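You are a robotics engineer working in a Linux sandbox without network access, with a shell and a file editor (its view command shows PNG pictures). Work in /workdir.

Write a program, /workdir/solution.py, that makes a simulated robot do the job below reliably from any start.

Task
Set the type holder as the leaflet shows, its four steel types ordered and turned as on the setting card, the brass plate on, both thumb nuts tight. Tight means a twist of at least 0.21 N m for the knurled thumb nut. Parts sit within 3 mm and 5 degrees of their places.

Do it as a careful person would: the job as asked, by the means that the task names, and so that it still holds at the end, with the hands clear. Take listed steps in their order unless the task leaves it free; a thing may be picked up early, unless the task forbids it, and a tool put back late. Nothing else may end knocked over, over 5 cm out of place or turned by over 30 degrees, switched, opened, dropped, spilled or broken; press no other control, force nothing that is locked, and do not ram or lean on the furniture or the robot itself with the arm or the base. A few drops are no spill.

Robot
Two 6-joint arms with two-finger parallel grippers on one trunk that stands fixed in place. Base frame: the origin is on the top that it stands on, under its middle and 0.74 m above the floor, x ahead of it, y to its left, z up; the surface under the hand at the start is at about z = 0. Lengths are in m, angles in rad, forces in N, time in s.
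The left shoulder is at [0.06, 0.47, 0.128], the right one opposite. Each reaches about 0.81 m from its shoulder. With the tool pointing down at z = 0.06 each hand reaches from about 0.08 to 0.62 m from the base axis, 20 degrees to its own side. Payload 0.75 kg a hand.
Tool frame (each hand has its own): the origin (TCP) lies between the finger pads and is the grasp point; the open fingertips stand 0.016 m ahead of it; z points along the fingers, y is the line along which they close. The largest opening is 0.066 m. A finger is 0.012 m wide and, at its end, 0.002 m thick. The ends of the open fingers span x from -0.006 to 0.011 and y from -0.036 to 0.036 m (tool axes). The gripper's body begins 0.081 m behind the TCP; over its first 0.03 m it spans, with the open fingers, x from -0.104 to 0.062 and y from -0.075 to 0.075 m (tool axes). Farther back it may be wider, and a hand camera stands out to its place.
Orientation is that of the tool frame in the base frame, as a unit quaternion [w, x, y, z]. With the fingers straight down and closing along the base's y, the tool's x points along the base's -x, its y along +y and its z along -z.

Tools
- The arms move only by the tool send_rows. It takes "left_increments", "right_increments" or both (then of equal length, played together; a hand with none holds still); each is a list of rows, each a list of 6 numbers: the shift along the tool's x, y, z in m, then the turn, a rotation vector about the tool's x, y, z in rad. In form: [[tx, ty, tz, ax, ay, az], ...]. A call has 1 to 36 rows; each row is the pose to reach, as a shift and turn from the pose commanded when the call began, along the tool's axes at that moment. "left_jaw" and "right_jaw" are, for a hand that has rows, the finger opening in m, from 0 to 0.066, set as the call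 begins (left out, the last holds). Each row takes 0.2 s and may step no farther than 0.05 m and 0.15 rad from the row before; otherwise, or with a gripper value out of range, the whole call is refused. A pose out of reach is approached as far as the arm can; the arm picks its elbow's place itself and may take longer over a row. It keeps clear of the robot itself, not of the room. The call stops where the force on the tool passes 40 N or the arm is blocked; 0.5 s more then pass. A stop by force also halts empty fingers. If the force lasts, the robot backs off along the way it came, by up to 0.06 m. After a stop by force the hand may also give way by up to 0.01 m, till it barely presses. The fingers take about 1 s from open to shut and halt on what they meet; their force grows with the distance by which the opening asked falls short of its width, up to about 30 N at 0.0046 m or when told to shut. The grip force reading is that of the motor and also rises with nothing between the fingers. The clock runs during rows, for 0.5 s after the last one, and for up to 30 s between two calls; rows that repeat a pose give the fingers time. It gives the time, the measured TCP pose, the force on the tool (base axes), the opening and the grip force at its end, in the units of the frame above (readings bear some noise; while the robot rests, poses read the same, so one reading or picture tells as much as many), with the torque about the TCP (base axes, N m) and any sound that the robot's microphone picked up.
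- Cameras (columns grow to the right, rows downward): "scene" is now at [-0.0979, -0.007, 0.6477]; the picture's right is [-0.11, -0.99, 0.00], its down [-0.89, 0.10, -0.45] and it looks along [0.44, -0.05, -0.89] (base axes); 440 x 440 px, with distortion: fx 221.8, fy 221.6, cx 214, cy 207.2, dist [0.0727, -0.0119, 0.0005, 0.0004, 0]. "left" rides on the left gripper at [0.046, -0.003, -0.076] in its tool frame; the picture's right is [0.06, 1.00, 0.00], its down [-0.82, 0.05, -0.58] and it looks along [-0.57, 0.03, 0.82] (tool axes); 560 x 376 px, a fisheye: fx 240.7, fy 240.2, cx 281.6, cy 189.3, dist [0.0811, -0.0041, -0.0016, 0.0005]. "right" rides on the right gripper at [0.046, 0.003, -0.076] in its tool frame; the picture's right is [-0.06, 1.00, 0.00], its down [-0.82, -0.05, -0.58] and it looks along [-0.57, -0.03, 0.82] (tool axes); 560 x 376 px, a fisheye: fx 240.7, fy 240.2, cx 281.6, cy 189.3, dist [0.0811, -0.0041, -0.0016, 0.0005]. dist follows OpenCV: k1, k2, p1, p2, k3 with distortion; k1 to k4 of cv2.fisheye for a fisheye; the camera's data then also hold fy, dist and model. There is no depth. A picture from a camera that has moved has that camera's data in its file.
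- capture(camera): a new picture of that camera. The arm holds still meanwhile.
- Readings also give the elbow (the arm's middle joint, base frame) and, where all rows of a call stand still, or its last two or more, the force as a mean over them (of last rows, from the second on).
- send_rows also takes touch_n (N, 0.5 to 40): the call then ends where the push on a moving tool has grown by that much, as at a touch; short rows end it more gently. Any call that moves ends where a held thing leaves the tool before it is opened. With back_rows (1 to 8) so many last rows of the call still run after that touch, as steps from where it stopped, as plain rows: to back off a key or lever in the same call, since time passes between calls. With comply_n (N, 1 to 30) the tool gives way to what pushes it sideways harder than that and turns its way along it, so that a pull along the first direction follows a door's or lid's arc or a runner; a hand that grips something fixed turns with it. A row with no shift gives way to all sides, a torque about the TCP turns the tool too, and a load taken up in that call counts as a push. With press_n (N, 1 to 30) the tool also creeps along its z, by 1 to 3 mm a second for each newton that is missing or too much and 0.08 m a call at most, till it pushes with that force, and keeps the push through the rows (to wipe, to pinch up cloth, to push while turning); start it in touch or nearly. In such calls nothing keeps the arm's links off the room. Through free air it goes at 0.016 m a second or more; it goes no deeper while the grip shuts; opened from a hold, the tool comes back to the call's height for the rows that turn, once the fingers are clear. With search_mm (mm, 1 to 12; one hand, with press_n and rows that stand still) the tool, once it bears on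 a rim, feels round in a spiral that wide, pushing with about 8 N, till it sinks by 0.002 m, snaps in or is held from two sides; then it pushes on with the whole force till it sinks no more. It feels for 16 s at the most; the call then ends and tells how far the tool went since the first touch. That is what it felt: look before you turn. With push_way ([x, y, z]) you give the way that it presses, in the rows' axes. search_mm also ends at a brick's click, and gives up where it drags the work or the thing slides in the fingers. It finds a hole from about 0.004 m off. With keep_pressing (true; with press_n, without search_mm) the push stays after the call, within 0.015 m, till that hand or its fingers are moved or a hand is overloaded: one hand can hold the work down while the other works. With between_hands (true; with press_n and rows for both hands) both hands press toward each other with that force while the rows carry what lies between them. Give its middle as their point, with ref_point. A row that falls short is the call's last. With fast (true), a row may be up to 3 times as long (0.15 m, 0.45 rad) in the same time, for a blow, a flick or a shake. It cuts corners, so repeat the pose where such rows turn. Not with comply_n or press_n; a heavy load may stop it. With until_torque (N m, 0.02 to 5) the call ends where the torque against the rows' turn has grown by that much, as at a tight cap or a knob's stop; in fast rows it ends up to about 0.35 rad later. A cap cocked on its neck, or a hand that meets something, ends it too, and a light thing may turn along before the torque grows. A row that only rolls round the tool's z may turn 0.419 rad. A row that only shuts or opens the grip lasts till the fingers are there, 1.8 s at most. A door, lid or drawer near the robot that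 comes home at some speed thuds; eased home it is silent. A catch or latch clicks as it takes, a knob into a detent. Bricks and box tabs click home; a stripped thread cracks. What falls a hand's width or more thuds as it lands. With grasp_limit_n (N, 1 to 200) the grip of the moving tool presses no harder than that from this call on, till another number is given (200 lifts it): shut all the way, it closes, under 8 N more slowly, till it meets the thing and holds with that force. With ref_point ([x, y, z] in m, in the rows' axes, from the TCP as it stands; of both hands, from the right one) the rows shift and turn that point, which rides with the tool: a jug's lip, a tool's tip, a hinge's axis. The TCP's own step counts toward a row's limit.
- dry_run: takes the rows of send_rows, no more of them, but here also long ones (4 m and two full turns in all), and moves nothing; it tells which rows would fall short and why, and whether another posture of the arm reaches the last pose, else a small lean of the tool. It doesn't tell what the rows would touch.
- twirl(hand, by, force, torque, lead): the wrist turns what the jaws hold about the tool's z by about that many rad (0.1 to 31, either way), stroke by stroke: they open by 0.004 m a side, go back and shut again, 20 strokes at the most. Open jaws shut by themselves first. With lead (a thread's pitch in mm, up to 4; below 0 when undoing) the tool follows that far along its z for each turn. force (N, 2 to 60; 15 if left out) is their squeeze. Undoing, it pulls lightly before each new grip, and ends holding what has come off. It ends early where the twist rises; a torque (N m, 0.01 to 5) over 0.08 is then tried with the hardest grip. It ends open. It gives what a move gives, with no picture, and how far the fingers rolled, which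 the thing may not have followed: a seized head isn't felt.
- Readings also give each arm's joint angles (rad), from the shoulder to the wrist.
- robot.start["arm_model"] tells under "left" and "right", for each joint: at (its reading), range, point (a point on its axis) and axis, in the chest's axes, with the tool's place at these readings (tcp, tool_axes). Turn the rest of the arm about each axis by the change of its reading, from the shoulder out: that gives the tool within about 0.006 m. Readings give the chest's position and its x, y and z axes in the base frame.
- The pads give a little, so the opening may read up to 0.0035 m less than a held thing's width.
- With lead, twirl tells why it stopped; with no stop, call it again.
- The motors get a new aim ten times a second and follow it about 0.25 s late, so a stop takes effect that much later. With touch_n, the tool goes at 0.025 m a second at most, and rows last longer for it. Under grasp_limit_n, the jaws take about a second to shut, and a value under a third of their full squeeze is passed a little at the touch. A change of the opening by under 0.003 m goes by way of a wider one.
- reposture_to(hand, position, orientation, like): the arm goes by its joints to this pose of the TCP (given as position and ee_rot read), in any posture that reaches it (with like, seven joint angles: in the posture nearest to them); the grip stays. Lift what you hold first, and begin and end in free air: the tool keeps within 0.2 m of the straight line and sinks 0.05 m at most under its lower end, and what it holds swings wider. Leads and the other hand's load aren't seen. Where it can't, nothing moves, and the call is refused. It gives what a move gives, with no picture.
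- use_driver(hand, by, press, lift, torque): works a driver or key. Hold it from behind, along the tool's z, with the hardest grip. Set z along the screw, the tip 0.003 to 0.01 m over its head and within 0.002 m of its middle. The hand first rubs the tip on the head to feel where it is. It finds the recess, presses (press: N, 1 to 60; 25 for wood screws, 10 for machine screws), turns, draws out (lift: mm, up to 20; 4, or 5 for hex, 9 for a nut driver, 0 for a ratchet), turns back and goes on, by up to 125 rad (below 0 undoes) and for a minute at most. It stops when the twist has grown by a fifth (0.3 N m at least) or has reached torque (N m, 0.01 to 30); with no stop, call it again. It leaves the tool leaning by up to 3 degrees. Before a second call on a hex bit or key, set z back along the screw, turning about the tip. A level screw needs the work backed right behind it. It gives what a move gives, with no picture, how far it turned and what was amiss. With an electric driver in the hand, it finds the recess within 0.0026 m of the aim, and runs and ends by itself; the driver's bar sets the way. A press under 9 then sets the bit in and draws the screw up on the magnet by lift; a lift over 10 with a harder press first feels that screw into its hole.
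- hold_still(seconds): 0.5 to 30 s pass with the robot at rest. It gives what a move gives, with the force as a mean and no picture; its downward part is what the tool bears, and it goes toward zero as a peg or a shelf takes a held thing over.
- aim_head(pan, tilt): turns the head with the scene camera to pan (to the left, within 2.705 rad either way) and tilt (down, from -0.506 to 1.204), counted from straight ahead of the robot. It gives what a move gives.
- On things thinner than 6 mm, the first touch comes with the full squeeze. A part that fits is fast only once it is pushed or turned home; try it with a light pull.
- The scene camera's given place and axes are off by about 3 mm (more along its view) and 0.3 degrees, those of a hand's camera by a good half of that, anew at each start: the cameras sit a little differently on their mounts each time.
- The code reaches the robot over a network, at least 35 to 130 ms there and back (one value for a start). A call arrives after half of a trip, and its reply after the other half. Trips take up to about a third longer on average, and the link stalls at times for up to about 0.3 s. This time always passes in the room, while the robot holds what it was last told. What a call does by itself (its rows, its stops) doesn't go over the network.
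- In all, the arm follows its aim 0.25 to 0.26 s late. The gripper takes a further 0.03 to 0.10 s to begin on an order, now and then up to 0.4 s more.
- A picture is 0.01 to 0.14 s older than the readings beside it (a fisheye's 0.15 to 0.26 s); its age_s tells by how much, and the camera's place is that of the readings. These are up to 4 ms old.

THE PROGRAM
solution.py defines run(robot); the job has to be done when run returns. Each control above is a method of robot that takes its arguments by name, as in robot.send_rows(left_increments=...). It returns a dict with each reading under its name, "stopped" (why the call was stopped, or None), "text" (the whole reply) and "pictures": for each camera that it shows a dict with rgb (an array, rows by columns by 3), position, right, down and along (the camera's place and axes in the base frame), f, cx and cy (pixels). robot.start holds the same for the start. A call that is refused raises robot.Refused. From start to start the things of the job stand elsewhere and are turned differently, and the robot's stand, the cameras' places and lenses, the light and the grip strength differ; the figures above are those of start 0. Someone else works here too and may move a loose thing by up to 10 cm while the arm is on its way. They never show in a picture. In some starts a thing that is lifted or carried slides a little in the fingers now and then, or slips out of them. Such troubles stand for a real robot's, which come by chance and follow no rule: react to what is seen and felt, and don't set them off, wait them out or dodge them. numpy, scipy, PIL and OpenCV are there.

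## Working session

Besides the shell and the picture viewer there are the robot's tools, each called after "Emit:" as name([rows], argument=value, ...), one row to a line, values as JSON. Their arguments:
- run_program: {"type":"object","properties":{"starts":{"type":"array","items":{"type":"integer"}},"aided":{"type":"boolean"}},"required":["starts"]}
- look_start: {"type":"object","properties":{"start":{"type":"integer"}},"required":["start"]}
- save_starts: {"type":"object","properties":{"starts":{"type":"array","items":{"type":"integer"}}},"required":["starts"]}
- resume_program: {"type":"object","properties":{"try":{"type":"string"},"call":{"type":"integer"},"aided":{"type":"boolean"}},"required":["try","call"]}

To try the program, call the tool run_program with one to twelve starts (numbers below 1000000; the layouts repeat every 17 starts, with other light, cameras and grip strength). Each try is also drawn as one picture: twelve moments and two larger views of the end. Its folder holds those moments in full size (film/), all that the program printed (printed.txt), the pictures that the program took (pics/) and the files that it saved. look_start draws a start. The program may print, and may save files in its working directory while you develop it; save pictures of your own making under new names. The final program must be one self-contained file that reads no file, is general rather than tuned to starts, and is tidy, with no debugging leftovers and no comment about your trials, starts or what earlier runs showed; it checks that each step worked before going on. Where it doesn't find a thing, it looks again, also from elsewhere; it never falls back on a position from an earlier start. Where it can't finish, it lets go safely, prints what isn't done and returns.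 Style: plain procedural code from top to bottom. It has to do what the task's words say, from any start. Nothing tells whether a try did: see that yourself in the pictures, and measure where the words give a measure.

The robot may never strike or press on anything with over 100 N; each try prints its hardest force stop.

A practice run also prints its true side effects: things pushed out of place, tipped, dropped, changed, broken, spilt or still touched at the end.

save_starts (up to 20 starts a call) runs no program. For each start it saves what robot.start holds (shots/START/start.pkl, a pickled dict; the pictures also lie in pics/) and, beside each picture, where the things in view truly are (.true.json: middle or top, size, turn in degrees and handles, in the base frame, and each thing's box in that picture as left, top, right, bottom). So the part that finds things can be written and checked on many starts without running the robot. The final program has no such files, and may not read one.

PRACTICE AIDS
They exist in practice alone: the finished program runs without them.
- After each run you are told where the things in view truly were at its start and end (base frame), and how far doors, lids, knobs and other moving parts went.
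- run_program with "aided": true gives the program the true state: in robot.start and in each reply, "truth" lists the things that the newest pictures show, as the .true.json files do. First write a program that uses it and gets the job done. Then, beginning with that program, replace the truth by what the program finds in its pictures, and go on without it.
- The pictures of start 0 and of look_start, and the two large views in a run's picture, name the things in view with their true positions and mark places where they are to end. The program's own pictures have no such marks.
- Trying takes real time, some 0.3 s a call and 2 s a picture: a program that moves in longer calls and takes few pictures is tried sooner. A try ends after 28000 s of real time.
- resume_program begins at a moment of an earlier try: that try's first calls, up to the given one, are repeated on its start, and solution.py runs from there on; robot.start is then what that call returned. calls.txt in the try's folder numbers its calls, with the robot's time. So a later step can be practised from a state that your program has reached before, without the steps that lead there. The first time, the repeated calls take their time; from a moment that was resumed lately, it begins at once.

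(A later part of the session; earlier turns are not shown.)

```bash
cd /workdir; wc -l src/*; cat src/00_head.py src/10_arms.py src/50_room.py
```

```text
   83 src/00_head.py
  159 src/10_arms.py
   75 src/20_shapes.py
   95 src/25_parts.py
  159 src/30_vision.py
  137 src/40_looking.py
  193 src/50_room.py
  157 src/60_finding.py
  249 src/70_handling.py
  265 src/80_job.py
 1572 total
"""Sets the type holder: four steel types, the brass plate and two thumb nuts."""
from functools import lru_cache
from itertools import chain, islice

import cv2
import numpy as np
from scipy.spatial.transform import Rotation

HANDS = ("left", "right")
DOWN = np.diag([-1.0, 1.0, -1.0])
UP = np.array([0.0, 0.0, 1.0])
state = {}


class Trouble(Exception):
    """A step did not work; the message says which."""


# ---------------------------------------------------------------- poses

def turn(vector):
    return cv2.Rodrigues(np.array(vector, float))[0]


def turn_of(matrix):
    return Rotation.from_matrix(matrix).as_rotvec()


def frame(position=(0, 0, 0), axes=None):
    pose = np.eye(4)
    pose[:3, 3] = position
    if axes is not None:
        pose[:3, :3] = axes
    return pose


def upright(x, y, z, yaw):
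    return frame((x, y, z), turn((0, 0, yaw)))


def inverse(pose):
    return frame(-pose[:3, :3].T @ pose[:3, 3], pose[:3, :3].T)


def apply(pose, points):
    return np.asarray(points, float) @ pose[:3, :3].T + pose[:3, 3]


def shifted(pose, shift):
    return frame(pose[:3, 3] + shift, pose[:3, :3])


def nudged(pose, step):
    """The pose after a shift and turn along its own axes."""
    return pose @ frame(step[:3], turn(step[3:]))


def step_between(start, end):
    relative = inverse(start) @ end
    return np.r_[relative[:3, 3], turn_of(relative[:3, :3])]


def yaw_of(pose):
    return np.arctan2(pose[1, 0] - pose[0, 1], pose[0, 0] + pose[1, 1])


def levelled(pose, z):
    return upright(pose[0, 3], pose[1, 3], z, yaw_of(pose))


def distance(one, other):
    return np.linalg.norm(one[:3, 3] - other[:3, 3])


def wrap(angle):
    return (angle + np.pi) % (2 * np.pi) - np.pi


def unit(vectors):
    vectors = np.asarray(vectors, float)
    return vectors / np.maximum(np.linalg.norm(vectors, axis=-1, keepdims=True), 1e-12)


# ---------------------------------------------------------------- arms

JOINTS = [0, 1, 3, 4, 5, 6]
DEAD_BAND = np.array([0.0047, 0.0115, 0.0075, 0.003, 0.0015, 0.0055])
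SMALLEST_STEP = np.array([0.0012, 0.002, 0.003, 0.003, 0.003, 0.003])


def set_up_arm(hand):
    """Notes the arm's joints. Their true angles differ from the readings by offsets that the pictures will tell."""
    start = state["robot"].start
    model, chest = start["arm_model"][hand], np.array(start["chest position"])
    axes = Rotation.from_matrix(np.array(model["tool_axes"]).T).as_matrix()
    state[hand] = dict(
        at=np.array(model["at"])[JOINTS], range=np.array(model["range"])[JOINTS],
        point=np.array(model["point"])[JOINTS] + chest, axis=unit(np.array(model["axis"])[JOINTS]),
        tool=frame(np.array(model["tcp"]) + chest, axes), lead=np.zeros(6),
        offset=np.zeros(6), doubt=np.diag([0.01, 0.02, 0.03, 0.04, 0.05, 0.05]) ** 2, held=None)


def forward(hand, angles):
    """Tool pose and Jacobian at these joint angles."""
    arm = state[hand]
    pose, axes, points = np.eye(4), [], []
    for axis, point, angle in zip(arm["axis"], arm["point"], angles - arm["at"]):
        axes.append(pose[:3, :3] @ axis)
        points.append(apply(pose, point))
        matrix = turn(axis * angle)
        pose = pose @ frame(point - matrix @ point, matrix)
    pose = pose @ arm["tool"]
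    return pose, np.c_[np.cross(axes, pose[:3, 3] - points), axes].T


def solve(hand, goal, angles=None):
    """Joint angles that give the pose, or None where there are none."""
    arm = state[hand]
    fresh = angles is None
    if fresh:
        wrist = goal[:3, 3] - 0.2 * goal[:3, 2] - arm["point"][0]
        waist = np.arctan2(wrist[1], wrist[0]) * np.sign(arm["axis"][0][2])
        angles = np.array([waist, 0.2, 1.4, 0.0, 1.5, 0.0])
        roll = turn_of(forward(hand, angles)[0][:3, :3].T @ goal[:3, :3])[2]
        angles[5] = roll * np.sign(arm["axis"][5] @ arm["tool"][:3, 2])
    for _ in range(25):
        pose, jacobian = forward(hand, angles)
        error = np.r_[goal[:3, 3] - pose[:3, 3], turn_of(goal[:3, :3] @ pose[:3, :3].T)]
        if np.abs(error).max() < 1e-5:
            return np.r_[angles[:5], wrap(angles[5])] if fresh else angles
        step = np.linalg.solve(jacobian.T @ jacobian + 1e-6 * np.eye(6), jacobian.T @ error)
        angles = angles + step * min(1.0, 0.5 / np.abs(step).max())
    return None


def reading(hand, name):
    return state["reply"][hand + "_" + name]


def read_pose(hand):
    w, x, y, z = reading(hand, "ee_rot")
    return frame(reading(hand, "position"), Rotation.from_quat([x, y, z, w]).as_matrix())


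def read_angles(hand, pose=None):
    """The joint readings, refined by the reading of the tool's pose."""
    angles = np.array(reading(hand, "joint angles"))[JOINTS]
    refined = solve(hand, read_pose(hand) if pose is None else pose, angles)
    return angles if refined is None or np.abs(refined - angles).max() > 0.05 else refined


def roll_in(hand, angles):
    """The wrist's angle in a posture, counted clockwise as seen from above."""
    arm = state[hand]
    return angles[5] * np.sign(arm["axis"][5] @ arm["tool"][:3, 2])


def tool_pose(hand):
    """Where the tool truly is."""
    return forward(hand, read_angles(hand) + state[hand]["offset"])[0]


def path_between(hand, start, end, fractions):
    """Poses on a straight line between two postures; the wrist rolls the way that stays within its range."""
    first, last = forward(hand, start)[0][:3, 3], forward(hand, end)[0][:3, 3]
    shoulder = state[hand]["point"][0]
    poses = []
    for s in fractions:
        pose = forward(hand, start + s * (end - start))[0]
        position = first + s * (last - first)
        a, b = position - shoulder, pose[:3, 3] - shoulder
        swing = wrap(np.arctan2(a[1], a[0]) - np.arctan2(b[1], b[0]))
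        poses.append(frame(position, turn((0, 0, swing)) @ pose[:3, :3]))
    return poses


def rows_to(command, poses):
    """The rows that lead from the commanded pose through these poses; their turns run on past half a circle."""
    rows = [np.zeros(6)]
    for pose in poses:
        row = step_between(command, pose)
        other = row[3:] - 2 * np.pi * unit(row[3:])
        if np.linalg.norm(other - rows[-1][3:]) < np.linalg.norm(row[3:] - rows[-1][3:]):
            row[3:] = other
        rows.append(row)
    return [row.tolist() for row in rows[1:]]


def send(hand, rows, jaw=None, **options):
    """Plays rows with one hand. Gives why they were stopped, or None."""
    options[hand + "_increments"] = np.array(rows, float).tolist()
    if jaw is not None:
        options[hand + "_jaw"] = float(jaw)
    try:
        state["reply"] = state["robot"].send_rows(**options)
    except state["robot"].Refused as refusal:
        raise Trouble("a move was refused (%s)" % refusal)
    return state["reply"]["stopped"]


def move(hand, goal, stride=0.04, rest=0, **options):
    """Moves the tool straight to a pose; each joint's command leads by its dead band. Gives why it stopped, or None."""
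    arm = state[hand]
    now, end = read_angles(hand), solve(hand, goal)
    if end is None:
        raise Trouble("a pose is out of the %s arm's reach" % hand)
    end = end - arm["offset"]
    lead = np.where(np.abs(end - now) > SMALLEST_STEP, np.sign(end - now) * DEAD_BAND, arm["lead"])
    fractions = np.linspace(0, 1, 13)
    poses = path_between(hand, now + lead, end + lead, fractions)
    steps = np.array([step_between(a, b) for a, b in zip(poses, poses[1:])])
    cost = np.maximum(np.linalg.norm(steps[:, :3], axis=1) / stride, np.linalg.norm(steps[:, 3:], axis=1) / 0.11) + 1e-9
    marks = np.linspace(0, cost.sum(), int(cost.sum()) + 2)
    poses = path_between(hand, now + lead, end + lead, np.interp(marks, np.r_[0, np.cumsum(cost)], fractions))
    poses = poses[int(cost.sum() < 0.5):] + poses[-1:] * rest
    command, stopped = forward(hand, now + arm["lead"])[0], None
    while poses and not stopped:
        part, poses = poses[:26], poses[26:]
        stopped = send(hand, rows_to(command, part), **options)
        command = part[-1]
    after = read_angles(hand)
    slack, at_rim = np.clip(end + lead - after, -2 * DEAD_BAND, 2 * DEAD_BAND), np.sign(after - now) * DEAD_BAND
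    share = np.interp(np.abs(after - now), [0.002, 0.004, 0.03], [0, 0.5, 1])
    arm["lead"] = slack + share * (at_rim - slack)
    return stopped


def settle(hand, goal, tolerance=0.0012, tries=3):
    """Brings the tool to a pose, correcting until the readings agree. Gives the distance that is left."""
    for attempt in range(tries + 1):
        error = step_between(goal, tool_pose(hand))
        left = max(np.linalg.norm(error[:3]), 0.05 * np.linalg.norm(error[3:]))
        if left < tolerance or attempt == tries:
            return left
        move(hand, goal, rest=1)


def set_jaw(hand, opening, **options):
    send(hand, np.zeros((2, 6)), opening, **options)
    return reading(hand, "grip_width")


# ---------------------------------------------------------------- room to move

TRAVEL_HEIGHT = 0.14
OPEN = 0.05


def robot_solids():
    """The head's post and the arms' feet, as poses with boxes."""
    solids = [(frame((0, 0, 0.06), turn((0, -0.3, 0))), [(-0.022, 0.022, -0.022, 0.022, 0, 0.45)])]
    for yaw in np.arange(4) * np.pi / 4:
        solids.append((upright(0, 0, 0, yaw), [(-0.043, 0.043, -0.018, 0.018, 0, 0.04), (-0.03, 0.03, -0.012, 0.012, 0, 0.08)]))
        solids += [(upright(*state[hand]["point"][0][:2], 0, yaw), [(-0.104, 0.104, -0.043, 0.043, 0, 0.012),
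                                                                    (-0.066, 0.066, -0.027, 0.027, 0, 0.08)]) for hand in HANDS]
    return solids + [(frame(state[hand]["point"][0] * (1, 1, 0)), [(-0.22, 0, -0.07, 0.07, 0, 0.08)]) for hand in HANDS]


def sheet_solid(name, pose):
    half, depth, height = SHEETS[name]
    return pose @ frame(axes=turn((0, np.arctan2(depth, height), 0))), [(0, 0.06, -half, half, 0, np.hypot(depth, height))]


def shape_of(thing):
    return SHAPES[thing["name"]]


def solids(*but):
    """All that is known to stand on the table."""
    return state["fixed"] + [(thing["pose"], shape_of(thing)["boxes"]) for thing in state["things"] + state["done"]
                             if not any(thing is other for other in but)]


def hulls(these):
    return [apply(pose, corners_of([box])) for pose, boxes in these for box in boxes]


@lru_cache(maxsize=16)
def gripper_points(opening):
    """Points on the fingers and on the gripper's body, in the tool's axes."""
    points = []
    for rise in np.r_[np.arange(0, 0.04, 0.004), 0.046, 0.055, 0.07]:
        front, back, thick = -0.003 - 0.37 * rise, 0.009 + 0.19 * rise, 0.002 + 0.44 * min(rise, 0.055)
        for x, y in ((front, 0), (front, 0.5 * thick), ((front + back) / 2, 0), ((front + back) / 2, 0.8 * thick), (back, 0), (back, thick)):
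            points += [(x, side * (opening / 2 + y), 0.0168 - rise) for side in (1, -1)]
    rim = np.array([(-0.104, 0.03, 0), (-0.035, 0.075, 0), (0.035, 0.075, 0), (0.07, 0.03, 0)])
    rim = np.vstack([rim, rim[::-1] * (1, -1, 1)])
    rim = np.vstack([np.linspace(a, b, 4, endpoint=False) for a, b in zip(rim, np.roll(rim, -1, 0))])
    return np.vstack([points, rim - 0.079 * UP, rim * 0.5 - 0.079 * UP, rim - 0.115 * UP, rim * 0.35 - 0.2 * UP])


def clearance(points, these):
    """How far the nearest of the points keeps from the solids."""
    least = 1.0
    for pose, boxes in these:
        boxes = np.array(boxes)
        local = apply(inverse(pose), points)[:, None]
        outside = np.maximum(boxes[:, 0::2] - local, local - boxes[:, 1::2])
        least = min(least, (np.linalg.norm(np.maximum(outside, 0), axis=2) + np.minimum(outside.max(2), 0)).min())
    return least


def posture(hand, pose, bend=0.45):
    """Joint angles for a pose that lies well within the arm's reach, else None."""
    arm = state[hand]
    if np.linalg.norm(pose[:3, 3] - 0.205 * pose[:3, 2] - arm["point"][1]) > 0.62:
        return None
    angles = solve(hand, pose)
    if angles is None or angles[2] < bend or abs(angles[4]) < 0.3:
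        return None
    inside = (angles - arm["offset"] > arm["range"][:, 0] + 0.07) & (angles - arm["offset"] < arm["range"][:, 1] - 0.07)
    return angles if inside.all() else None


def within_reach(hand, pose):
    """The pose, leaned outward as far as the arm needs to get there; None where that doesn't help."""
    axis = unit(np.cross(pose[:3, 3] - state[hand]["point"][0], UP))
    for lean in np.arange(0, 0.65, 0.08):
        leaned = frame(pose[:3, 3], turn(axis * lean) @ pose[:3, :3])
        if posture(hand, leaned, 0.4) is not None:
            return leaned
    return None


def raised(hand, pose, height=TRAVEL_HEIGHT):
    return within_reach(hand, shifted(pose, UP * max(0, height - pose[2, 3])))


def tool_over(x, y, z, yaw):
    return frame((x, y, z), turn((0, 0, yaw)) @ DOWN)


def bearing(hand, point):
    """The tool's yaw at which the wrist is not rolled."""
    away = np.asarray(point)[:2] - state[hand]["point"][0][:2]
    return np.arctan2(away[1], away[0])


def rolled(hand, point, roll):
    """The tool's pose at a point, pointing down, with the wrist at that angle."""
    return tool_over(*point, bearing(hand, point) - roll)


def course(hand, route):
    """Poses along a route from where the tool is, closely spaced."""
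    stations = [read_angles(hand) + state[hand]["offset"]] + [solve(hand, pose) for pose in route]
    poses = []
    for start, end in zip(stations, stations[1:]):
        poses += path_between(hand, start, end, np.linspace(0, 1, 2 + int(np.abs(end - start).max() / 0.25))[1:])
    return poses


def objection(hand, poses):
    """What the robot has against the arm going through these poses; empty where it has nothing."""
    poses = [poses[i] for i in np.unique(np.linspace(0, len(poses) - 1, 36).round().astype(int))]
    angles, read = read_angles(hand) + state[hand]["offset"], []
    for pose in poses:
        angles = solve(hand, pose, angles)
        if angles is None:
            return "out of reach"
        read.append(forward(hand, angles - state[hand]["offset"])[0])
    try:
        text = state["robot"].dry_run(**{hand + "_increments": rows_to(read_pose(hand), read)})["text"]
    except state["robot"].Refused as refusal:
        return str(refusal)
    note("dry run:", len(poses), text[28:150]) if "fall short" in text else 0
    return text if "fall short" in text else ""


def routes(hand, goal):
    """Ways to a pose through the free space over the table, the plainest first."""
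    here = tool_pose(hand)
    for height in (TRAVEL_HEIGHT, TRAVEL_HEIGHT + 0.06):
        up, over = raised(hand, here, height), raised(hand, goal, height)
        if over is None:
            continue
        first = [] if up is None or here[2, 3] > height - 0.015 else [up]
        last = [over, goal] if goal[2, 3] < height - 0.001 else [goal]
        yield first + last
        for x, y in ((0.21, 0.2), (0.17, 0.25), (0.24, 0.08), (0.27, 0.3)):
            place = (x, np.sign(state[hand]["point"][0][1]) * y, height)
            yield first + [rolled(hand, place, roll_in(hand, angles)) for angles in (read_angles(hand), solve(hand, over))] + last


def free_route(hand, goal, jaw=None):
    """A way to a pose on which the tool, and what it holds, touch nothing; None where there is none."""
    held = state[hand]["held"]
    points = gripper_points(max(jaw or 0, round(reading(hand, "grip_width"), 3)))
    if held:
        points = np.vstack([points, apply(held["in_hand"], shape_of(held)["edges"][::9, :3])])
    around = solids()
    for route in routes(hand, goal):
        poses = course(hand, route)
        if all(clearance(apply(pose, points), around) > 0.008 for pose in poses if pose[2, 3] > TRAVEL_HEIGHT - 0.02):
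            against = objection(hand, poses)
            if not against:
                return route
            if "no clear posture" in against:
                break
    return None


def follow(hand, route, jaw=None):
    for pose in route:
        last = pose is route[-1]
        stopped = move(hand, pose, rest=2 * last, jaw=jaw if last or pose is not route[0] else None)
        if stopped:
            raise Trouble("the %s arm was stopped on its way (%s)" % (hand, stopped))


def travel(hand, goal, jaw=None):
    route = None if goal is None else free_route(hand, goal, jaw)
    if not route:
        raise Trouble("the %s arm has no free way" % hand)
    follow(hand, route, jaw)


def park(hand):
    x, y = state[hand]["point"][0][:2] + (0.16, 0)
    if np.linalg.norm(tool_pose(hand)[:3, 3] - (x, y, 0.3)) > 0.04:
        travel(hand, tool_over(x, y, 0.3, 0))


def use(hand):
    """Gets the other arm out of this one's way."""
    park(HANDS[hand == "left"])


def can_get_to(hand, pose):
    """Whether the robot lets the tool come down to a pose, with a little to spare."""
    use(hand)
    deeper = shifted(pose, -0.006 * UP)
    return posture(hand, deeper, 0.4) is not None and free_route(hand, deeper) is not None
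```

```bash
cd /workdir; cat src/40_looking.py src/60_finding.py
```

```text
# ---------------------------------------------------------------- looking

FIXED = np.array([0.0003, 0.0003, 0.0003, 0.001, 0.001, 0.001])
LOOSE = np.array([0.02, 0.02, 0.0003, 0.002, 0.002, 0.3])


def set_up_camera(hand):
    picture = state["robot"].start["pictures"][hand]
    given = inverse(read_pose(hand)) @ camera_of(picture)
    state[hand].update(given_mount=given, mount=given, mount_score=0.6, last=read_angles(hand))
    measure_mount(hand, picture)


def measure_mount(hand, picture):
    """Measures where the camera sits on the hand from the fingers in its picture, where they show better than before."""
    arm = state[hand]
    view, form = view_of(picture, arm["given_mount"]), finger_shape(reading(hand, "grip_width"))
    starts = [frame((x, y, z)) for x in (-0.003, 0, 0.003) for y in (-0.0015, 0.0015) for z in (-0.003, 0, 0.003)]
    fits = [fit(view, form, start, np.eye(4), np.diag([0.003] * 3 + [0.0001] * 3) ** 2, (6, 4, 3, 2)) for start in starts]
    fingers, score, _ = max(fits, key=lambda result: result[1])
    note("mount", hand, fingers[:3, 3] * 1e3, score)
    if score > arm["mount_score"]:
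        arm.update(mount=inverse(fingers) @ arm["given_mount"], mount_score=score)


def hand_view(hand, picture):
    arm = state[hand]
    view = view_of(picture, arm["mount"])
    for side in (1, -1):
        corners = (np.vstack([FINGER[1:], KNUCKLE]) + (0, reading(hand, "grip_width") / 2, 0)) * (1, side, 1)
        border = np.vstack([np.linspace(a, b, 12) for a, b in zip(corners, np.roll(corners, -1, 0))])
        border = np.round(project(view, border)).astype(np.int32)
        cv2.fillPoly(view["mask"], [border], 0)
        cv2.polylines(view["mask"], [border], True, 0, 6)
    angles = read_angles(hand, camera_of(picture) @ inverse(arm["given_mount"]))
    arm["doubt"] = arm["doubt"] + np.diag([0.002 + 0.008 * min(1.0, np.abs(angles - arm["last"]).max())] * 6) ** 2
    arm["last"] = angles
    return dict(view, hand=hand, angles=angles, camera=forward(hand, angles + arm["offset"])[0] @ arm["mount"])


def snap(hand):
    return hand_view(hand, state["robot"].capture(camera=hand)["pictures"][hand])


def slip_of(view, pose):
    """How a thing seems to shift and turn, along its own axes, with each joint's offset."""
    tool, jacobian = forward(view["hand"], view["angles"] + state[view["hand"]]["offset"])
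    shift = jacobian[:3] + np.cross(jacobian[3:].T, pose[:3, 3] - tool[:3, 3]).T
    return -np.r_[pose[:3, :3].T @ shift, pose[:3, :3].T @ jacobian[3:]]


def sighting(view, form, starts, spread, expected=None, reaches=(4, 3, 2, 2)):
    """The best fit of a shape in a picture, from several first guesses."""
    found = []
    for start in starts:
        prior = start if expected is None else expected
        slip, doubt = None, np.diag(spread + 3 * FIXED) ** 2
        if "hand" in view:
            slip = slip_of(view, prior)
            doubt = slip @ state[view["hand"]]["doubt"] @ slip.T + np.diag(spread) ** 2
        pose, score, firmness = fit(view, form, start, prior, doubt, reaches)
        found.append(dict(pose=pose, score=score, firmness=firmness, expected=prior, doubt=doubt, slip=slip))
    return max(found, key=lambda seen: seen["score"])


def learn(view, seen):
    """Corrects the arm's joint offsets, and the view with them, by a sighting. Gives the thing's pose."""
    arm = state[view["hand"]]
    gain = arm["doubt"] @ seen["slip"].T @ np.linalg.inv(seen["doubt"])
    left = np.linalg.inv(np.linalg.inv(seen["doubt"]) + seen["firmness"])
    arm["offset"] = arm["offset"] + gain @ step_between(seen["expected"], seen["pose"])
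    arm["doubt"] = arm["doubt"] - gain @ (seen["doubt"] - left) @ gain.T
    before = view["camera"]
    view["camera"] = forward(view["hand"], view["angles"] + arm["offset"])[0] @ arm["mount"]
    return view["camera"] @ inverse(before) @ seen["pose"]


def search_table(view, name, xs, ys, z, yaws):
    """Looks for a large thing all over a stretch of the table. Gives its pose, or None."""
    tiles = [upright(x, y, z, yaw) for x in np.arange(xs[0] + 0.07, xs[1] + 0.07, 0.14)
             for y in np.arange(ys[0] + 0.07, ys[1] + 0.07, 0.14) for yaw in yaws]
    fits = [fit(view, SHAPES[name], pose, pose, np.diag(LOOSE + FIXED * 3) ** 2, (5, 4, 3, 2, 2))
            for pose in sweep(view, SHAPES[name], tiles, 0.07, 0.01, 6)]
    pose, score, _ = max(fits, key=lambda result: result[1])
    return upright(*pose[:2, 3], z, yaw_of(pose)) if score > 0.35 else None


def busy_spots(view, solids):
    """Places on the table where the picture shows something small that is none of the known solids, likeliest first."""
    xs, ys = np.arange(-0.12, 0.56, 0.002), np.arange(-0.6, 0.6, 0.002)
    pixels = project(view, np.dstack(np.meshgrid(xs, ys, [0.018], indexing="ij")))
    clear = blanked(view, solids, 1)["mask"][nearest(view, pixels)]
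    table = cv2.GaussianBlur(np.log(sample(view["grey"], pixels) + 40), (0, 0), 0.8)
    slope = (cv2.Scharr(table, cv2.CV_32F, 1, 0) + 1j * cv2.Scharr(table, cv2.CV_32F, 0, 1)) / 32 * clear
    size = np.abs(slope) + 1e-9
    power = np.maximum(np.sqrt(size) - 0.06, 0)
    doubled = power * (slope / size) ** 2
    total, along, across = [cv2.GaussianBlur(np.float32(layer), (0, 0), 4.5) for layer in (power, doubled.real, doubled.imag)]
    detail = total - 1.1 * np.hypot(along, across)
    peaks = np.argwhere((detail == cv2.dilate(detail, np.ones((11, 11)))) & (detail > 0.008))
    return [np.array([xs[i], ys[j], 0]) for i, j in sorted(peaks, key=lambda peak: -detail[tuple(peak)])]


def small_thing_at(view, spot, reach, kinds):
    """The sighting of whichever kind of thing fits best near a spot."""
    found = []
    for kind in kinds:
        yaws = dict(type=np.arange(5) * np.pi / 10, fallen=np.arange(16) * np.pi / 8, nut=[0])[kind]
        starts = sweep(view, SHAPES[kind], [upright(*spot, yaw) for yaw in yaws], reach, 0.002, 2)
        found.append(dict(sighting(view, SHAPES[kind], starts, LOOSE), kind=kind))
    return max(found, key=lambda seen: seen["score"])


def drawn_sign(sign, grain):
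    drawn = np.zeros((34, 34), np.float32)
    for stroke in STROKES[sign]:
        cv2.fillPoly(drawn, [np.round((stroke_corners(stroke)[:, 1::-1] / grain + 16.5) * 16).astype(np.int32)], 1.0, shift=4)
    return cv2.GaussianBlur(drawn, (0, 0), 1.3)[3:-3, 3:-3]


def read_sign(view, spot, reach, signs=SIGNS, grain=0.0004):
    """Looks for the sign of a type that stands near a spot. Gives the likeness, the sign and the type's pose."""
    half = int(reach / grain)
    line = (np.arange(2 * half + 28) - half - 13.5) * grain
    grid = np.dstack(np.meshgrid(line, line, [SIGN_TOP], indexing="ij"))
    drawings = {sign: drawn_sign(sign, grain) for sign in signs}
    readings = []
    for yaw in np.arange(9) * np.pi / 18:
        pixels = project(view, grid, upright(*spot, yaw))
        patch, clear = sample(view["grey"], pixels), view["mask"][nearest(view, pixels[13:-14, 13:-14])]
        for sign in signs:
            for quarter in range(4):
                likeness = cv2.matchTemplate(patch, np.rot90(drawings[sign], quarter).copy(), cv2.TM_CCOEFF_NORMED) * clear
                i, j = np.unravel_index(likeness.argmax(), likeness.shape)
                pose = upright(*spot, yaw) @ upright((i - half) * grain, (j - half) * grain, 0, quarter * np.pi / 2)
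                readings.append((likeness[i, j], sign, pose))
    return max(readings, key=lambda result: result[0])
# ---------------------------------------------------------------- finding things

HEAD_POSES = ((0.0, 1.1), (0.3, 0.95), (-0.3, 0.95))
REST = [(-0.023, 0.023, -0.068, 0.068, 0, 0.005), (-0.023, 0.023, -0.068, -0.054, 0, 0.014), (-0.023, 0.023, 0.054, 0.068, 0, 0.014)]


def scene_view(pan, tilt):
    for hand in HANDS:
        park(hand)
    if np.abs(np.subtract(state["reply"]["head pan, tilt"], (pan, tilt))).max() > 0.02:
        state["robot"].aim_head(pan=pan, tilt=tilt)
        state["reply"] = state["robot"].hold_still(seconds=0.5)
    picture = state["robot"].capture(camera="scene")["pictures"]["scene"]
    arms = [corners_of([(-0.15, 0.12, y - 0.06, y + 0.06, 0, 0.45)]) for y in (state[hand]["point"][0][1] for hand in HANDS)]
    return blanked(view_of(picture, camera_of(picture)), arms)


def without_sheets(view):
    return blanked(view, hulls(solid for solid in state["fixed"] if solid[1][0][5] > 0.15))


def find_fixtures():
    """Finds the leaflet, the card, the holder, the tray and the plate on its rest with the scene camera."""
    wanted = dict(leaflet=((0.2, 0.6), (-0.45, 0.45), 0, np.arange(-0.5, 0.51, 0.1)),
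                  card=((0.2, 0.6), (-0.45, 0.45), 0, np.arange(-0.5, 0.51, 0.1)),
                  holder=((0.05, 0.4), (-0.2, 0.3), 0, np.arange(-0.2, 0.21, 0.1)),
                  tray=((0.05, 0.4), (0.0, 0.5), 0, [-0.15, 0, 0.15]),
                  plate=((-0.05, 0.45), (-0.45, 0.2), REST[1][5], np.arange(-1.5, 1.6, 0.2)))
    for head_pose in HEAD_POSES:
        view = scene_view(*head_pose)
        for name in list(wanted):
            pose = search_table(without_sheets(view), name, *wanted[name])
            if pose is None:
                continue
            del wanted[name]
            state[name] = pose
            if name in SHEETS:
                state["fixed"].append(sheet_solid(name, pose))
            elif name == "plate":
                state["things"].append(dict(name="plate", pose=pose))
                state["fixed"].append((levelled(pose, 0), REST))
            else:
                state["fixed"].append((pose, SHAPES[name]["boxes"]))
        if not wanted:
            break
    note("fixtures missing", list(wanted)) if wanted else 0
    if "holder" in wanted or "plate" in wanted:
        raise Trouble("the holder or the plate was not found")
    return view


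def calibrate(hand):
    """Learns the arm's joint offsets from a look along the holder."""
    use(hand)
    holder, side = state["holder"], np.sign(state[hand]["point"][0][1])
    doubt = state[hand]["doubt"]
    for along, height in ((0.085, 0.15), (0.12, 0.19), (0.06, 0.2)):
        x, y, _ = apply(holder, (0, side * along, 0))
        travel(hand, within_reach(hand, tool_over(max(x, 0.14), y, height, -side * np.pi / 2)), jaw=OPEN)
        picture = state["robot"].capture(camera=hand)["pictures"][hand]
        measure_mount(hand, picture)
        view = hand_view(hand, picture)
        guesses = [holder @ upright(0, 0, z, yaw) for yaw in np.arange(-0.1, 0.11, 0.05) for z in (-0.008, 0, 0.008)]
        seen = sighting(view, SHAPES["holder"], sweep(view, SHAPES["holder"], guesses, 0.036, 0.003, 4), FIXED, holder, (12, 8, 6, 4, 3, 2, 2))
        note("calibrate", hand, mm(step_between(holder, seen["pose"])), seen["score"])
        if seen["score"] > 0.5:
            learn(view, seen)
            state[hand]["doubt"] = doubt
            learn(view, sighting(view, SHAPES["holder"], [holder], FIXED, holder))
            return
    raise Trouble("the %s hand's camera did not find the holder" % hand)


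def hover_over(spot, height, roll):
    """Takes the nearer hand over a spot, so that its camera sees what is there. Gives the hand, or None."""
    for lean in (0, 0.25, 0.5):
        for hand in sorted(HANDS, key=lambda hand: np.linalg.norm(spot[:2] - state[hand]["point"][0][:2])):
            yaw = bearing(hand, spot)
            for more in (0, 0.8, -0.8, 1.6, -1.6):
                axes = turn((0, 0, yaw)) @ turn((0, -lean, 0)) @ turn((0, 0, roll + more)) @ DOWN
                pose = frame(spot - height * axes[:, 2], axes)
                if posture(hand, pose, 0.4) is not None and clearance(apply(pose, gripper_points(OPEN)), solids()) > 0.02:
                    use(hand)
                    route = free_route(hand, pose, OPEN)
                    if route:
                        follow(hand, route, OPEN)
                        return hand
    return None


def examine(view, spot, reach=0.022):
    """Notes the type or nut that a hand's picture shows near a spot."""
    view = blanked(view, hulls(solid for solid in solids() if solid[1][0][5] < 0.035 and distance(solid[0], frame(spot)) < 0.2), 0)
    seen = small_thing_at(view, spot, reach, ("fallen", "nut"))
    likeness, sign, pose = read_sign(view, spot, reach)
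    if likeness > 0.78:
        seen = max(seen, dict(sighting(view, SHAPES[sign], [pose], LOOSE), kind=sign), key=lambda one: one["score"])
    note("examine", spot * 1e3, seen["kind"], seen["score"], sign, float(likeness))
    if seen["score"] > 0.43:
        state["things"] = [thing for thing in state["things"] if thing["name"] != seen["kind"] or seen["kind"] not in SIGNS]
        state["things"].append(dict(name=seen["kind"], pose=levelled(learn(view, seen), spot[2])))


def look_at(spot, height=0.13, roll=0.0):
    hand = hover_over(spot, height, roll)
    if hand:
        examine(snap(hand), spot)


def count(*names):
    return sum(thing["name"] in names for thing in state["things"] + state["done"])


def all_found():
    return count("fallen", *SIGNS) >= len(SIGNS) and count("nut") >= len(STUDS)


def find_small_things(view, height=0.13, roll=0.0):
    """Looks closely at each likely spot in a picture until all types and nuts are known."""
    clear = blanked(view, hulls(solids()), 0)
    spots = [small_thing_at(clear, spot, 0.024, ("type", "fallen", "nut")) for spot in busy_spots(view, hulls(solids()))[:12]]
    for seen in spots:
        spot = seen["pose"][:3, 3] * (1, 1, 0)
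        if not all_found() and seen["score"] > 0.4 and clearance([spot + 0.01 * UP], solids()) > 0.004:
            look_at(spot, height, roll)


def find_plate(view):
    """Looks for the plate on its rest or on the table."""
    pose = search_table(without_sheets(view), "plate", (-0.05, 0.5), (-0.5, 0.4), 0.007, np.arange(-1.5, 1.6, 0.2))
    if pose is not None:
        on_rest = clearance([pose[:3, 3] * (1, 1, 0)], [(levelled(state["plate"], 0), REST)]) < 0.003
        state["things"].append(dict(name="plate", pose=levelled(pose, REST[1][5] * on_rest)))


def loose(*names):
    return [thing for thing in state["things"] if thing["name"] in names]


def find(*names):
    """The loose things with these names. Where none is known, the table is searched, each time from elsewhere."""
    for attempt, head_pose in enumerate(HEAD_POSES):
        if loose(*names):
            break
        note("search", names, attempt)
        if attempt:
            state["things"] = loose("plate")
        view = scene_view(*head_pose)
        if not count("plate"):
            find_plate(view)
        if not all_found():
            find_small_things(view, (0.13, 0.11, 0.15)[attempt], (0, 0.7, -0.7)[attempt])
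    if not loose(*names):
        raise Trouble("the %s was not found" % names[0])
    return loose(*names)
```

```bash
cd /workdir; cat src/70_handling.py
```

```text
# ---------------------------------------------------------------- choosing grips

HOVER = 0.04
PAD = np.array([0.003, 0.0, 0.0128])  # where the fingers' ends bear, in the tool's axes


def width_of(thing):
    return dict(nut=2 * NUT_RADIUS, plate=2 * PLATE_BOX[1]).get(thing["name"], 2 * SHANK[1])


def opening_for(thing):
    return width_of(thing) + 0.014


def grip_at(height, yaw, lean):
    return tool_over(0, 0, height, yaw) @ frame(axes=turn((0, lean, 0))) @ frame(-PAD)


def grips(name):
    """The ways to hold a thing, each as a cost and the tool's pose in the thing's axes."""
    leans = (0, 0.15, -0.15, 0.3, -0.3, 0.45, -0.45)
    if name == "nut":
        return [(abs(lean), grip_at(0.008, yaw, lean)) for yaw in np.arange(12) * np.pi / 6 for lean in (0, 0.25, -0.25, 0.5, -0.5)]
    if name == "plate":
        return [(abs(lean) + 40 * height, grip_at(height + 0.006 * abs(lean), yaw, lean))
                for yaw in (np.pi / 2, -np.pi / 2) for lean in leans for height in (0, 0.0045)]
    if name == "fallen":
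        return [(0, FALLEN @ grip_at(0.017, yaw, sense * lean)) for yaw, sense in ((0, -1), (np.pi, 1)) for lean in (0.65, 0.92, 1.25, 1.57, 1.9)]
    return [(abs(lean), grip_at(0.021, yaw, lean)) for yaw in np.arange(4) * np.pi / 2 for lean in leans]


def effort(hand, pose, opening, around):
    """How awkward a pose of the tool is, with the way down to it; endless where it won't do."""
    points = apply(pose, gripper_points(opening))
    if points[:, 2].min() < 0:
        return np.inf
    above = posture(hand, shifted(pose, HOVER * UP))
    if above is None or posture(hand, pose) is None:
        return np.inf
    room = clearance(np.vstack([points + z * UP for z in (0.004, 0.02, HOVER)]), around)
    if room < 0.002 or clearance(points[apply(inverse(pose), points)[:, 2] < -0.07], around) < 0.012:
        return np.inf
    return 40 * max(0, 0.012 - room) + max(0, 0.8 - above[2]) + 0.04 * above[5] ** 2


def tried_before(hand, pose):
    """A cost for holds like those that have already failed in this step."""
    return sum(0.3 * np.exp(-3 * np.sum(step_between(other, pose)[3:] ** 2)) for used, other in state["tried"] if used == hand)


def holds(thing, pose, among=None):
    """The hands and grips that can hold a thing at a pose, the handiest first, each with its cost."""
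    around = [solid for solid in solids(thing) if distance(solid[0], pose) < 0.45]
    if among is None:
        among = [(cost + tried_before(hand, pose @ grip), hand, grip) for hand in HANDS for cost, grip in grips(thing["name"])]
    found = [(cost + effort(hand, pose @ grip, opening_for(thing), around), hand, grip) for cost, hand, grip in among]
    return sorted((hold for hold in found if hold[0] < np.inf), key=lambda hold: hold[0])


def best_way(thing, sources, targets):
    """The cheapest of these holds that also works at one of the targets: its cost, hand and grip, and that target."""
    ways = sorted((hold + (target,) for target in targets for hold in holds(thing, target, sources)), key=lambda way: way[0])
    return next((way for way in ways if can_get_to(way[1], way[3] @ way[2])), None)


def free_poses(thing, near, least=0.025):
    """For place after place on the table, those near a point first, the poses that leave room around the thing."""
    around, points = solids(thing), shape_of(thing)["edges"][::9, :3]
    places = [np.array([x, y, 0]) for x in np.arange(0.09, 0.43, 0.03) for y in np.arange(-0.36, 0.37, 0.03)]
    places.sort(key=lambda place: np.linalg.norm(place[:2] - near[:2]) + 3 * max(0, 0.07 - clearance([place + 0.005 * UP], around)))
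    for place in places:
        poses = [upright(*place, yaw) for yaw in np.arange(8) * np.pi / 4]
        poses = [pose for pose in poses if clearance(apply(pose, points), around) > least]
        if poses:
            yield poses


def way_by_table(thing, sources, targets):
    """Like best_way, but to a place on the table from which another hold leads on to a target."""
    onward = sorted((hold for target in targets[:32] for hold in holds(thing, target)[:2]), key=lambda hold: hold[0])[:6]
    ways = []
    for poses in islice(free_poses(thing, np.array([0.22, 0])), 80):
        for pose in poses:
            first = onward and holds(thing, pose, sources)
            second = first and holds(thing, pose, onward)
            if second:
                ways.append((first[0][0] + second[0][0], first[0][1], first[0][2], pose))
        if len(ways) > 25:
            break
    return next((way for way in sorted(ways, key=lambda way: way[0]) if can_get_to(way[1], way[3] @ way[2])), None)


# ---------------------------------------------------------------- picking up and putting down

def forget(thing):
    state["things"] = [other for other in state["things"] if other is not thing]


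def locate(hand, thing, reach):
    """Sees a loose thing anew from close by; it is forgotten where it is no longer there as it was."""
    view, pose, name = snap(hand), thing["pose"], thing["name"]
    if name in SIGNS and reach > 0.01:
        starts = [read_sign(view, pose[:3, 3], reach, [name])[2]]
    else:
        starts = sweep(view, SHAPES[name], [pose @ upright(0, 0, 0, yaw) for yaw in (0, -0.06, 0.06)], reach, 0.0015, 2)
    seen = sighting(view, SHAPES[name], starts, LOOSE)
    note("locate", name, mm(step_between(pose, seen["pose"])), seen["score"])
    turned = name != "nut" and abs(wrap(yaw_of(seen["pose"]) - yaw_of(pose))) > 0.25
    if seen["score"] < 0.35 or turned:
        forget(thing)
        raise Trouble("the %s is not where it was" % name)
    found = learn(view, seen)
    thing["pose"] = upright(*found[:2, 3], pose[2, 3], yaw_of(pose if name == "nut" else found))


def holding(hand):
    return state[hand]["held"] is not None and reading(hand, "grip_width") > 0.004


def see_hold(hand):
    """Measures how the held thing sits in the fingers. Gives the picture's view."""
    thing = state[hand]["held"]
    if not holding(hand):
        raise Trouble("the %s has slipped out of the fingers" % thing["name"])
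    view, before = snap(hand), thing["in_hand"]
    own = dict(view, camera=state[hand]["mount"])
    axes, lever = before[:3, :3].T, before[:3, 3] - PAD
    slack = np.block([[axes, axes @ np.cross(np.eye(3), lever).T], [np.zeros((3, 3)), axes]]) * (0.003, 0.0005, 0.003, 0.012, 0.08, 0.012)
    steps = [(0, 0, 0), (1, 0, 0), (-1, 0, 0), (0, 1.5, 0), (0, 0, 1.5), (0, 0, -1.5)]
    farther = [(x, z, tilt) for x in (-2, 0, 2) for z in (-1.5, 1.5, 3) for tilt in (-5, -2.5, 0, 2.5, 5)]
    for steps, caution in ((steps, 0.01), (farther + steps, 0.003)):
        fits = [fit(own, shape_of(thing), nudged(before, slack @ (x, 0, z, 0, tilt, 0)), before, slack @ slack.T, (6, 4, 3, 2, 2)) for x, z, tilt in steps]
        pose, score, _ = max(fits, key=lambda result: result[1] - caution * np.sum(np.linalg.solve(slack, step_between(before, result[0])) ** 2))
        note("in hand", mm(step_between(before, pose)), score, "width", reading(hand, "grip_width") * 1e3)
        if score > 0.47:
            break
    if score > 0.3:
        thing["in_hand"] = pose
    return view


def pick_up(thing, hand, grip):
    state["tried"].append((hand, thing["pose"] @ grip))
    use(hand)
    travel(hand, shifted(thing["pose"] @ grip, HOVER * UP), jaw=opening_for(thing))
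    locate(hand, thing, 0.02)
    settle(hand, shifted(thing["pose"] @ grip, 0.75 * HOVER * UP), 0.002, 1)
    settle(hand, thing["pose"] @ grip, 0.002, 2)
    move(hand, tool_pose(hand), rest=1)
    locate(hand, thing, 0.004)
    if settle(hand, thing["pose"] @ grip, 0.0015, 2) > 0.003 and settle(hand, thing["pose"] @ grip, 0.003, 3) > 0.005:
        raise Trouble("the fingers do not get around the %s" % thing["name"])
    slid = step_between(thing["pose"] @ grip, tool_pose(hand))
    thing["in_hand"] = inverse(nudged(grip, slid * (1, 0, 1, 0, 1, 0)))
    forget(thing)
    width = set_jaw(hand, 0.0)
    note("shut", thing["name"], hand, mm(slid), width * 1e3, reading(hand, "grasp_force"))
    if not -0.004 < width - width_of(thing) < 0.003:
        raise Trouble("the fingers did not close on the %s" % thing["name"])
    state[hand]["held"] = thing
    move(hand, shifted(tool_pose(hand), HOVER * UP), stride=0.01, rest=2)
    see_hold(hand)


def held_pose(hand):
    return tool_pose(hand) @ state[hand]["held"]["in_hand"]


def tool_for(hand, pose, height=0.0):
    """The tool's pose that puts the held thing at a pose, or that high above it."""
    return shifted(pose, height * UP) @ inverse(state[hand]["held"]["in_hand"])


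def press_down(hand, force, rows=3, **options):
    stopped = send(hand, np.zeros((rows, 6)), press_n=force, push_way=(-tool_pose(hand)[2, :3]).tolist(), **options)
    note("press", force, options, stopped, [l for l in state["reply"]["text"].split("\n") if "since" in l or "sound" in l], reading(hand, "wrist_force"))
    state[hand]["lead"] = np.zeros(6)
    return stopped


def let_go(hand):
    thing, state[hand]["held"] = state[hand]["held"], None
    set_jaw(hand, opening_for(thing) - 0.002)
    move(hand, shifted(tool_pose(hand), HOVER * UP), stride=0.01, rest=2)


def put_down(hand, pose):
    """Sets the held thing on the table; a fallen type that is stood up by this is read afresh."""
    thing = state[hand]["held"]
    travel(hand, tool_for(hand, pose, HOVER))
    see_hold(hand)
    move(hand, tool_for(hand, pose, 0.01), stride=0.015)
    press_down(hand, 2, 8)
    note("put down", mm(step_between(pose, held_pose(hand))))
    thing["pose"] = levelled(held_pose(hand), pose[2, 3])
    foot = apply(held_pose(hand), FALLEN[:3, 3]) * (1, 1, 0)
    let_go(hand)
    if pose[2, 2] > 0.5:
        state["things"].append(thing)
    else:
        look_at(foot)


def take(thing, targets):
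    """Picks a thing up so that it can go to one of the targets, by way of the table if need be. Gives the hand and that target."""
    for _ in range(3):
        sources = list(islice((hold for hold in holds(thing, thing["pose"]) if can_get_to(hold[1], thing["pose"] @ hold[2])), 10))
        if not sources:
            raise Trouble("no hand can grip the %s" % thing["name"])
        way = best_way(thing, sources, targets)
        relay = None if way else way_by_table(thing, sources, targets)
        if not way and not relay:
            break
        _, hand, grip, target = way or relay
        note("take", thing["name"], hand, "direct" if way else "relay", (way or relay)[0], "lean %.2f" % np.arccos(-grip[2, 2]), thing["pose"][:3, 3] * 1e3, target[:3, 3] * 1e3)
        pick_up(thing, hand, grip)
        if way:
            return hand, target
        put_down(hand, target)
        state["tried"].pop()
    raise Trouble("no hand can bring the %s to its place" % thing["name"])


def stand_up(thing):
    """Stands a fallen type on its foot."""
    places = islice(free_poses(thing, np.array([0.2, 0.25 * np.sign(thing["pose"][1, 3])]), 0.038), 0, 24, 2)
    put_down(*take(thing, [pose @ inverse(FALLEN) for poses in places for pose in poses]))


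def free_hand(hand):
    """Gets a hand empty and clear after a step has gone wrong."""
    if not holding(hand):
        state[hand]["held"] = None
        if reading(hand, "grasp_force") > 5:
            set_jaw(hand, reading(hand, "grip_width") + 0.014)
    above = raised(hand, tool_pose(hand), 0.11)
    if above is not None and tool_pose(hand)[2, 3] < 0.1:
        move(hand, above, stride=0.01)
    thing = state[hand]["held"]
    if thing:
        hold = [(0, hand, inverse(thing["in_hand"]))]
        back = [[thing["pose"]]] if thing["pose"][2, 3] < POCKET_FLOOR else []
        for poses in chain(back, free_poses(thing, tool_pose(hand)[:3, 3])):
            way = best_way(thing, hold, [shifted(pose, 0.005 * UP) for pose in poses])
            if way:
                return put_down(hand, shifted(way[3], -0.005 * UP))
        raise Trouble("there is no room to put the %s down" % thing["name"])
```

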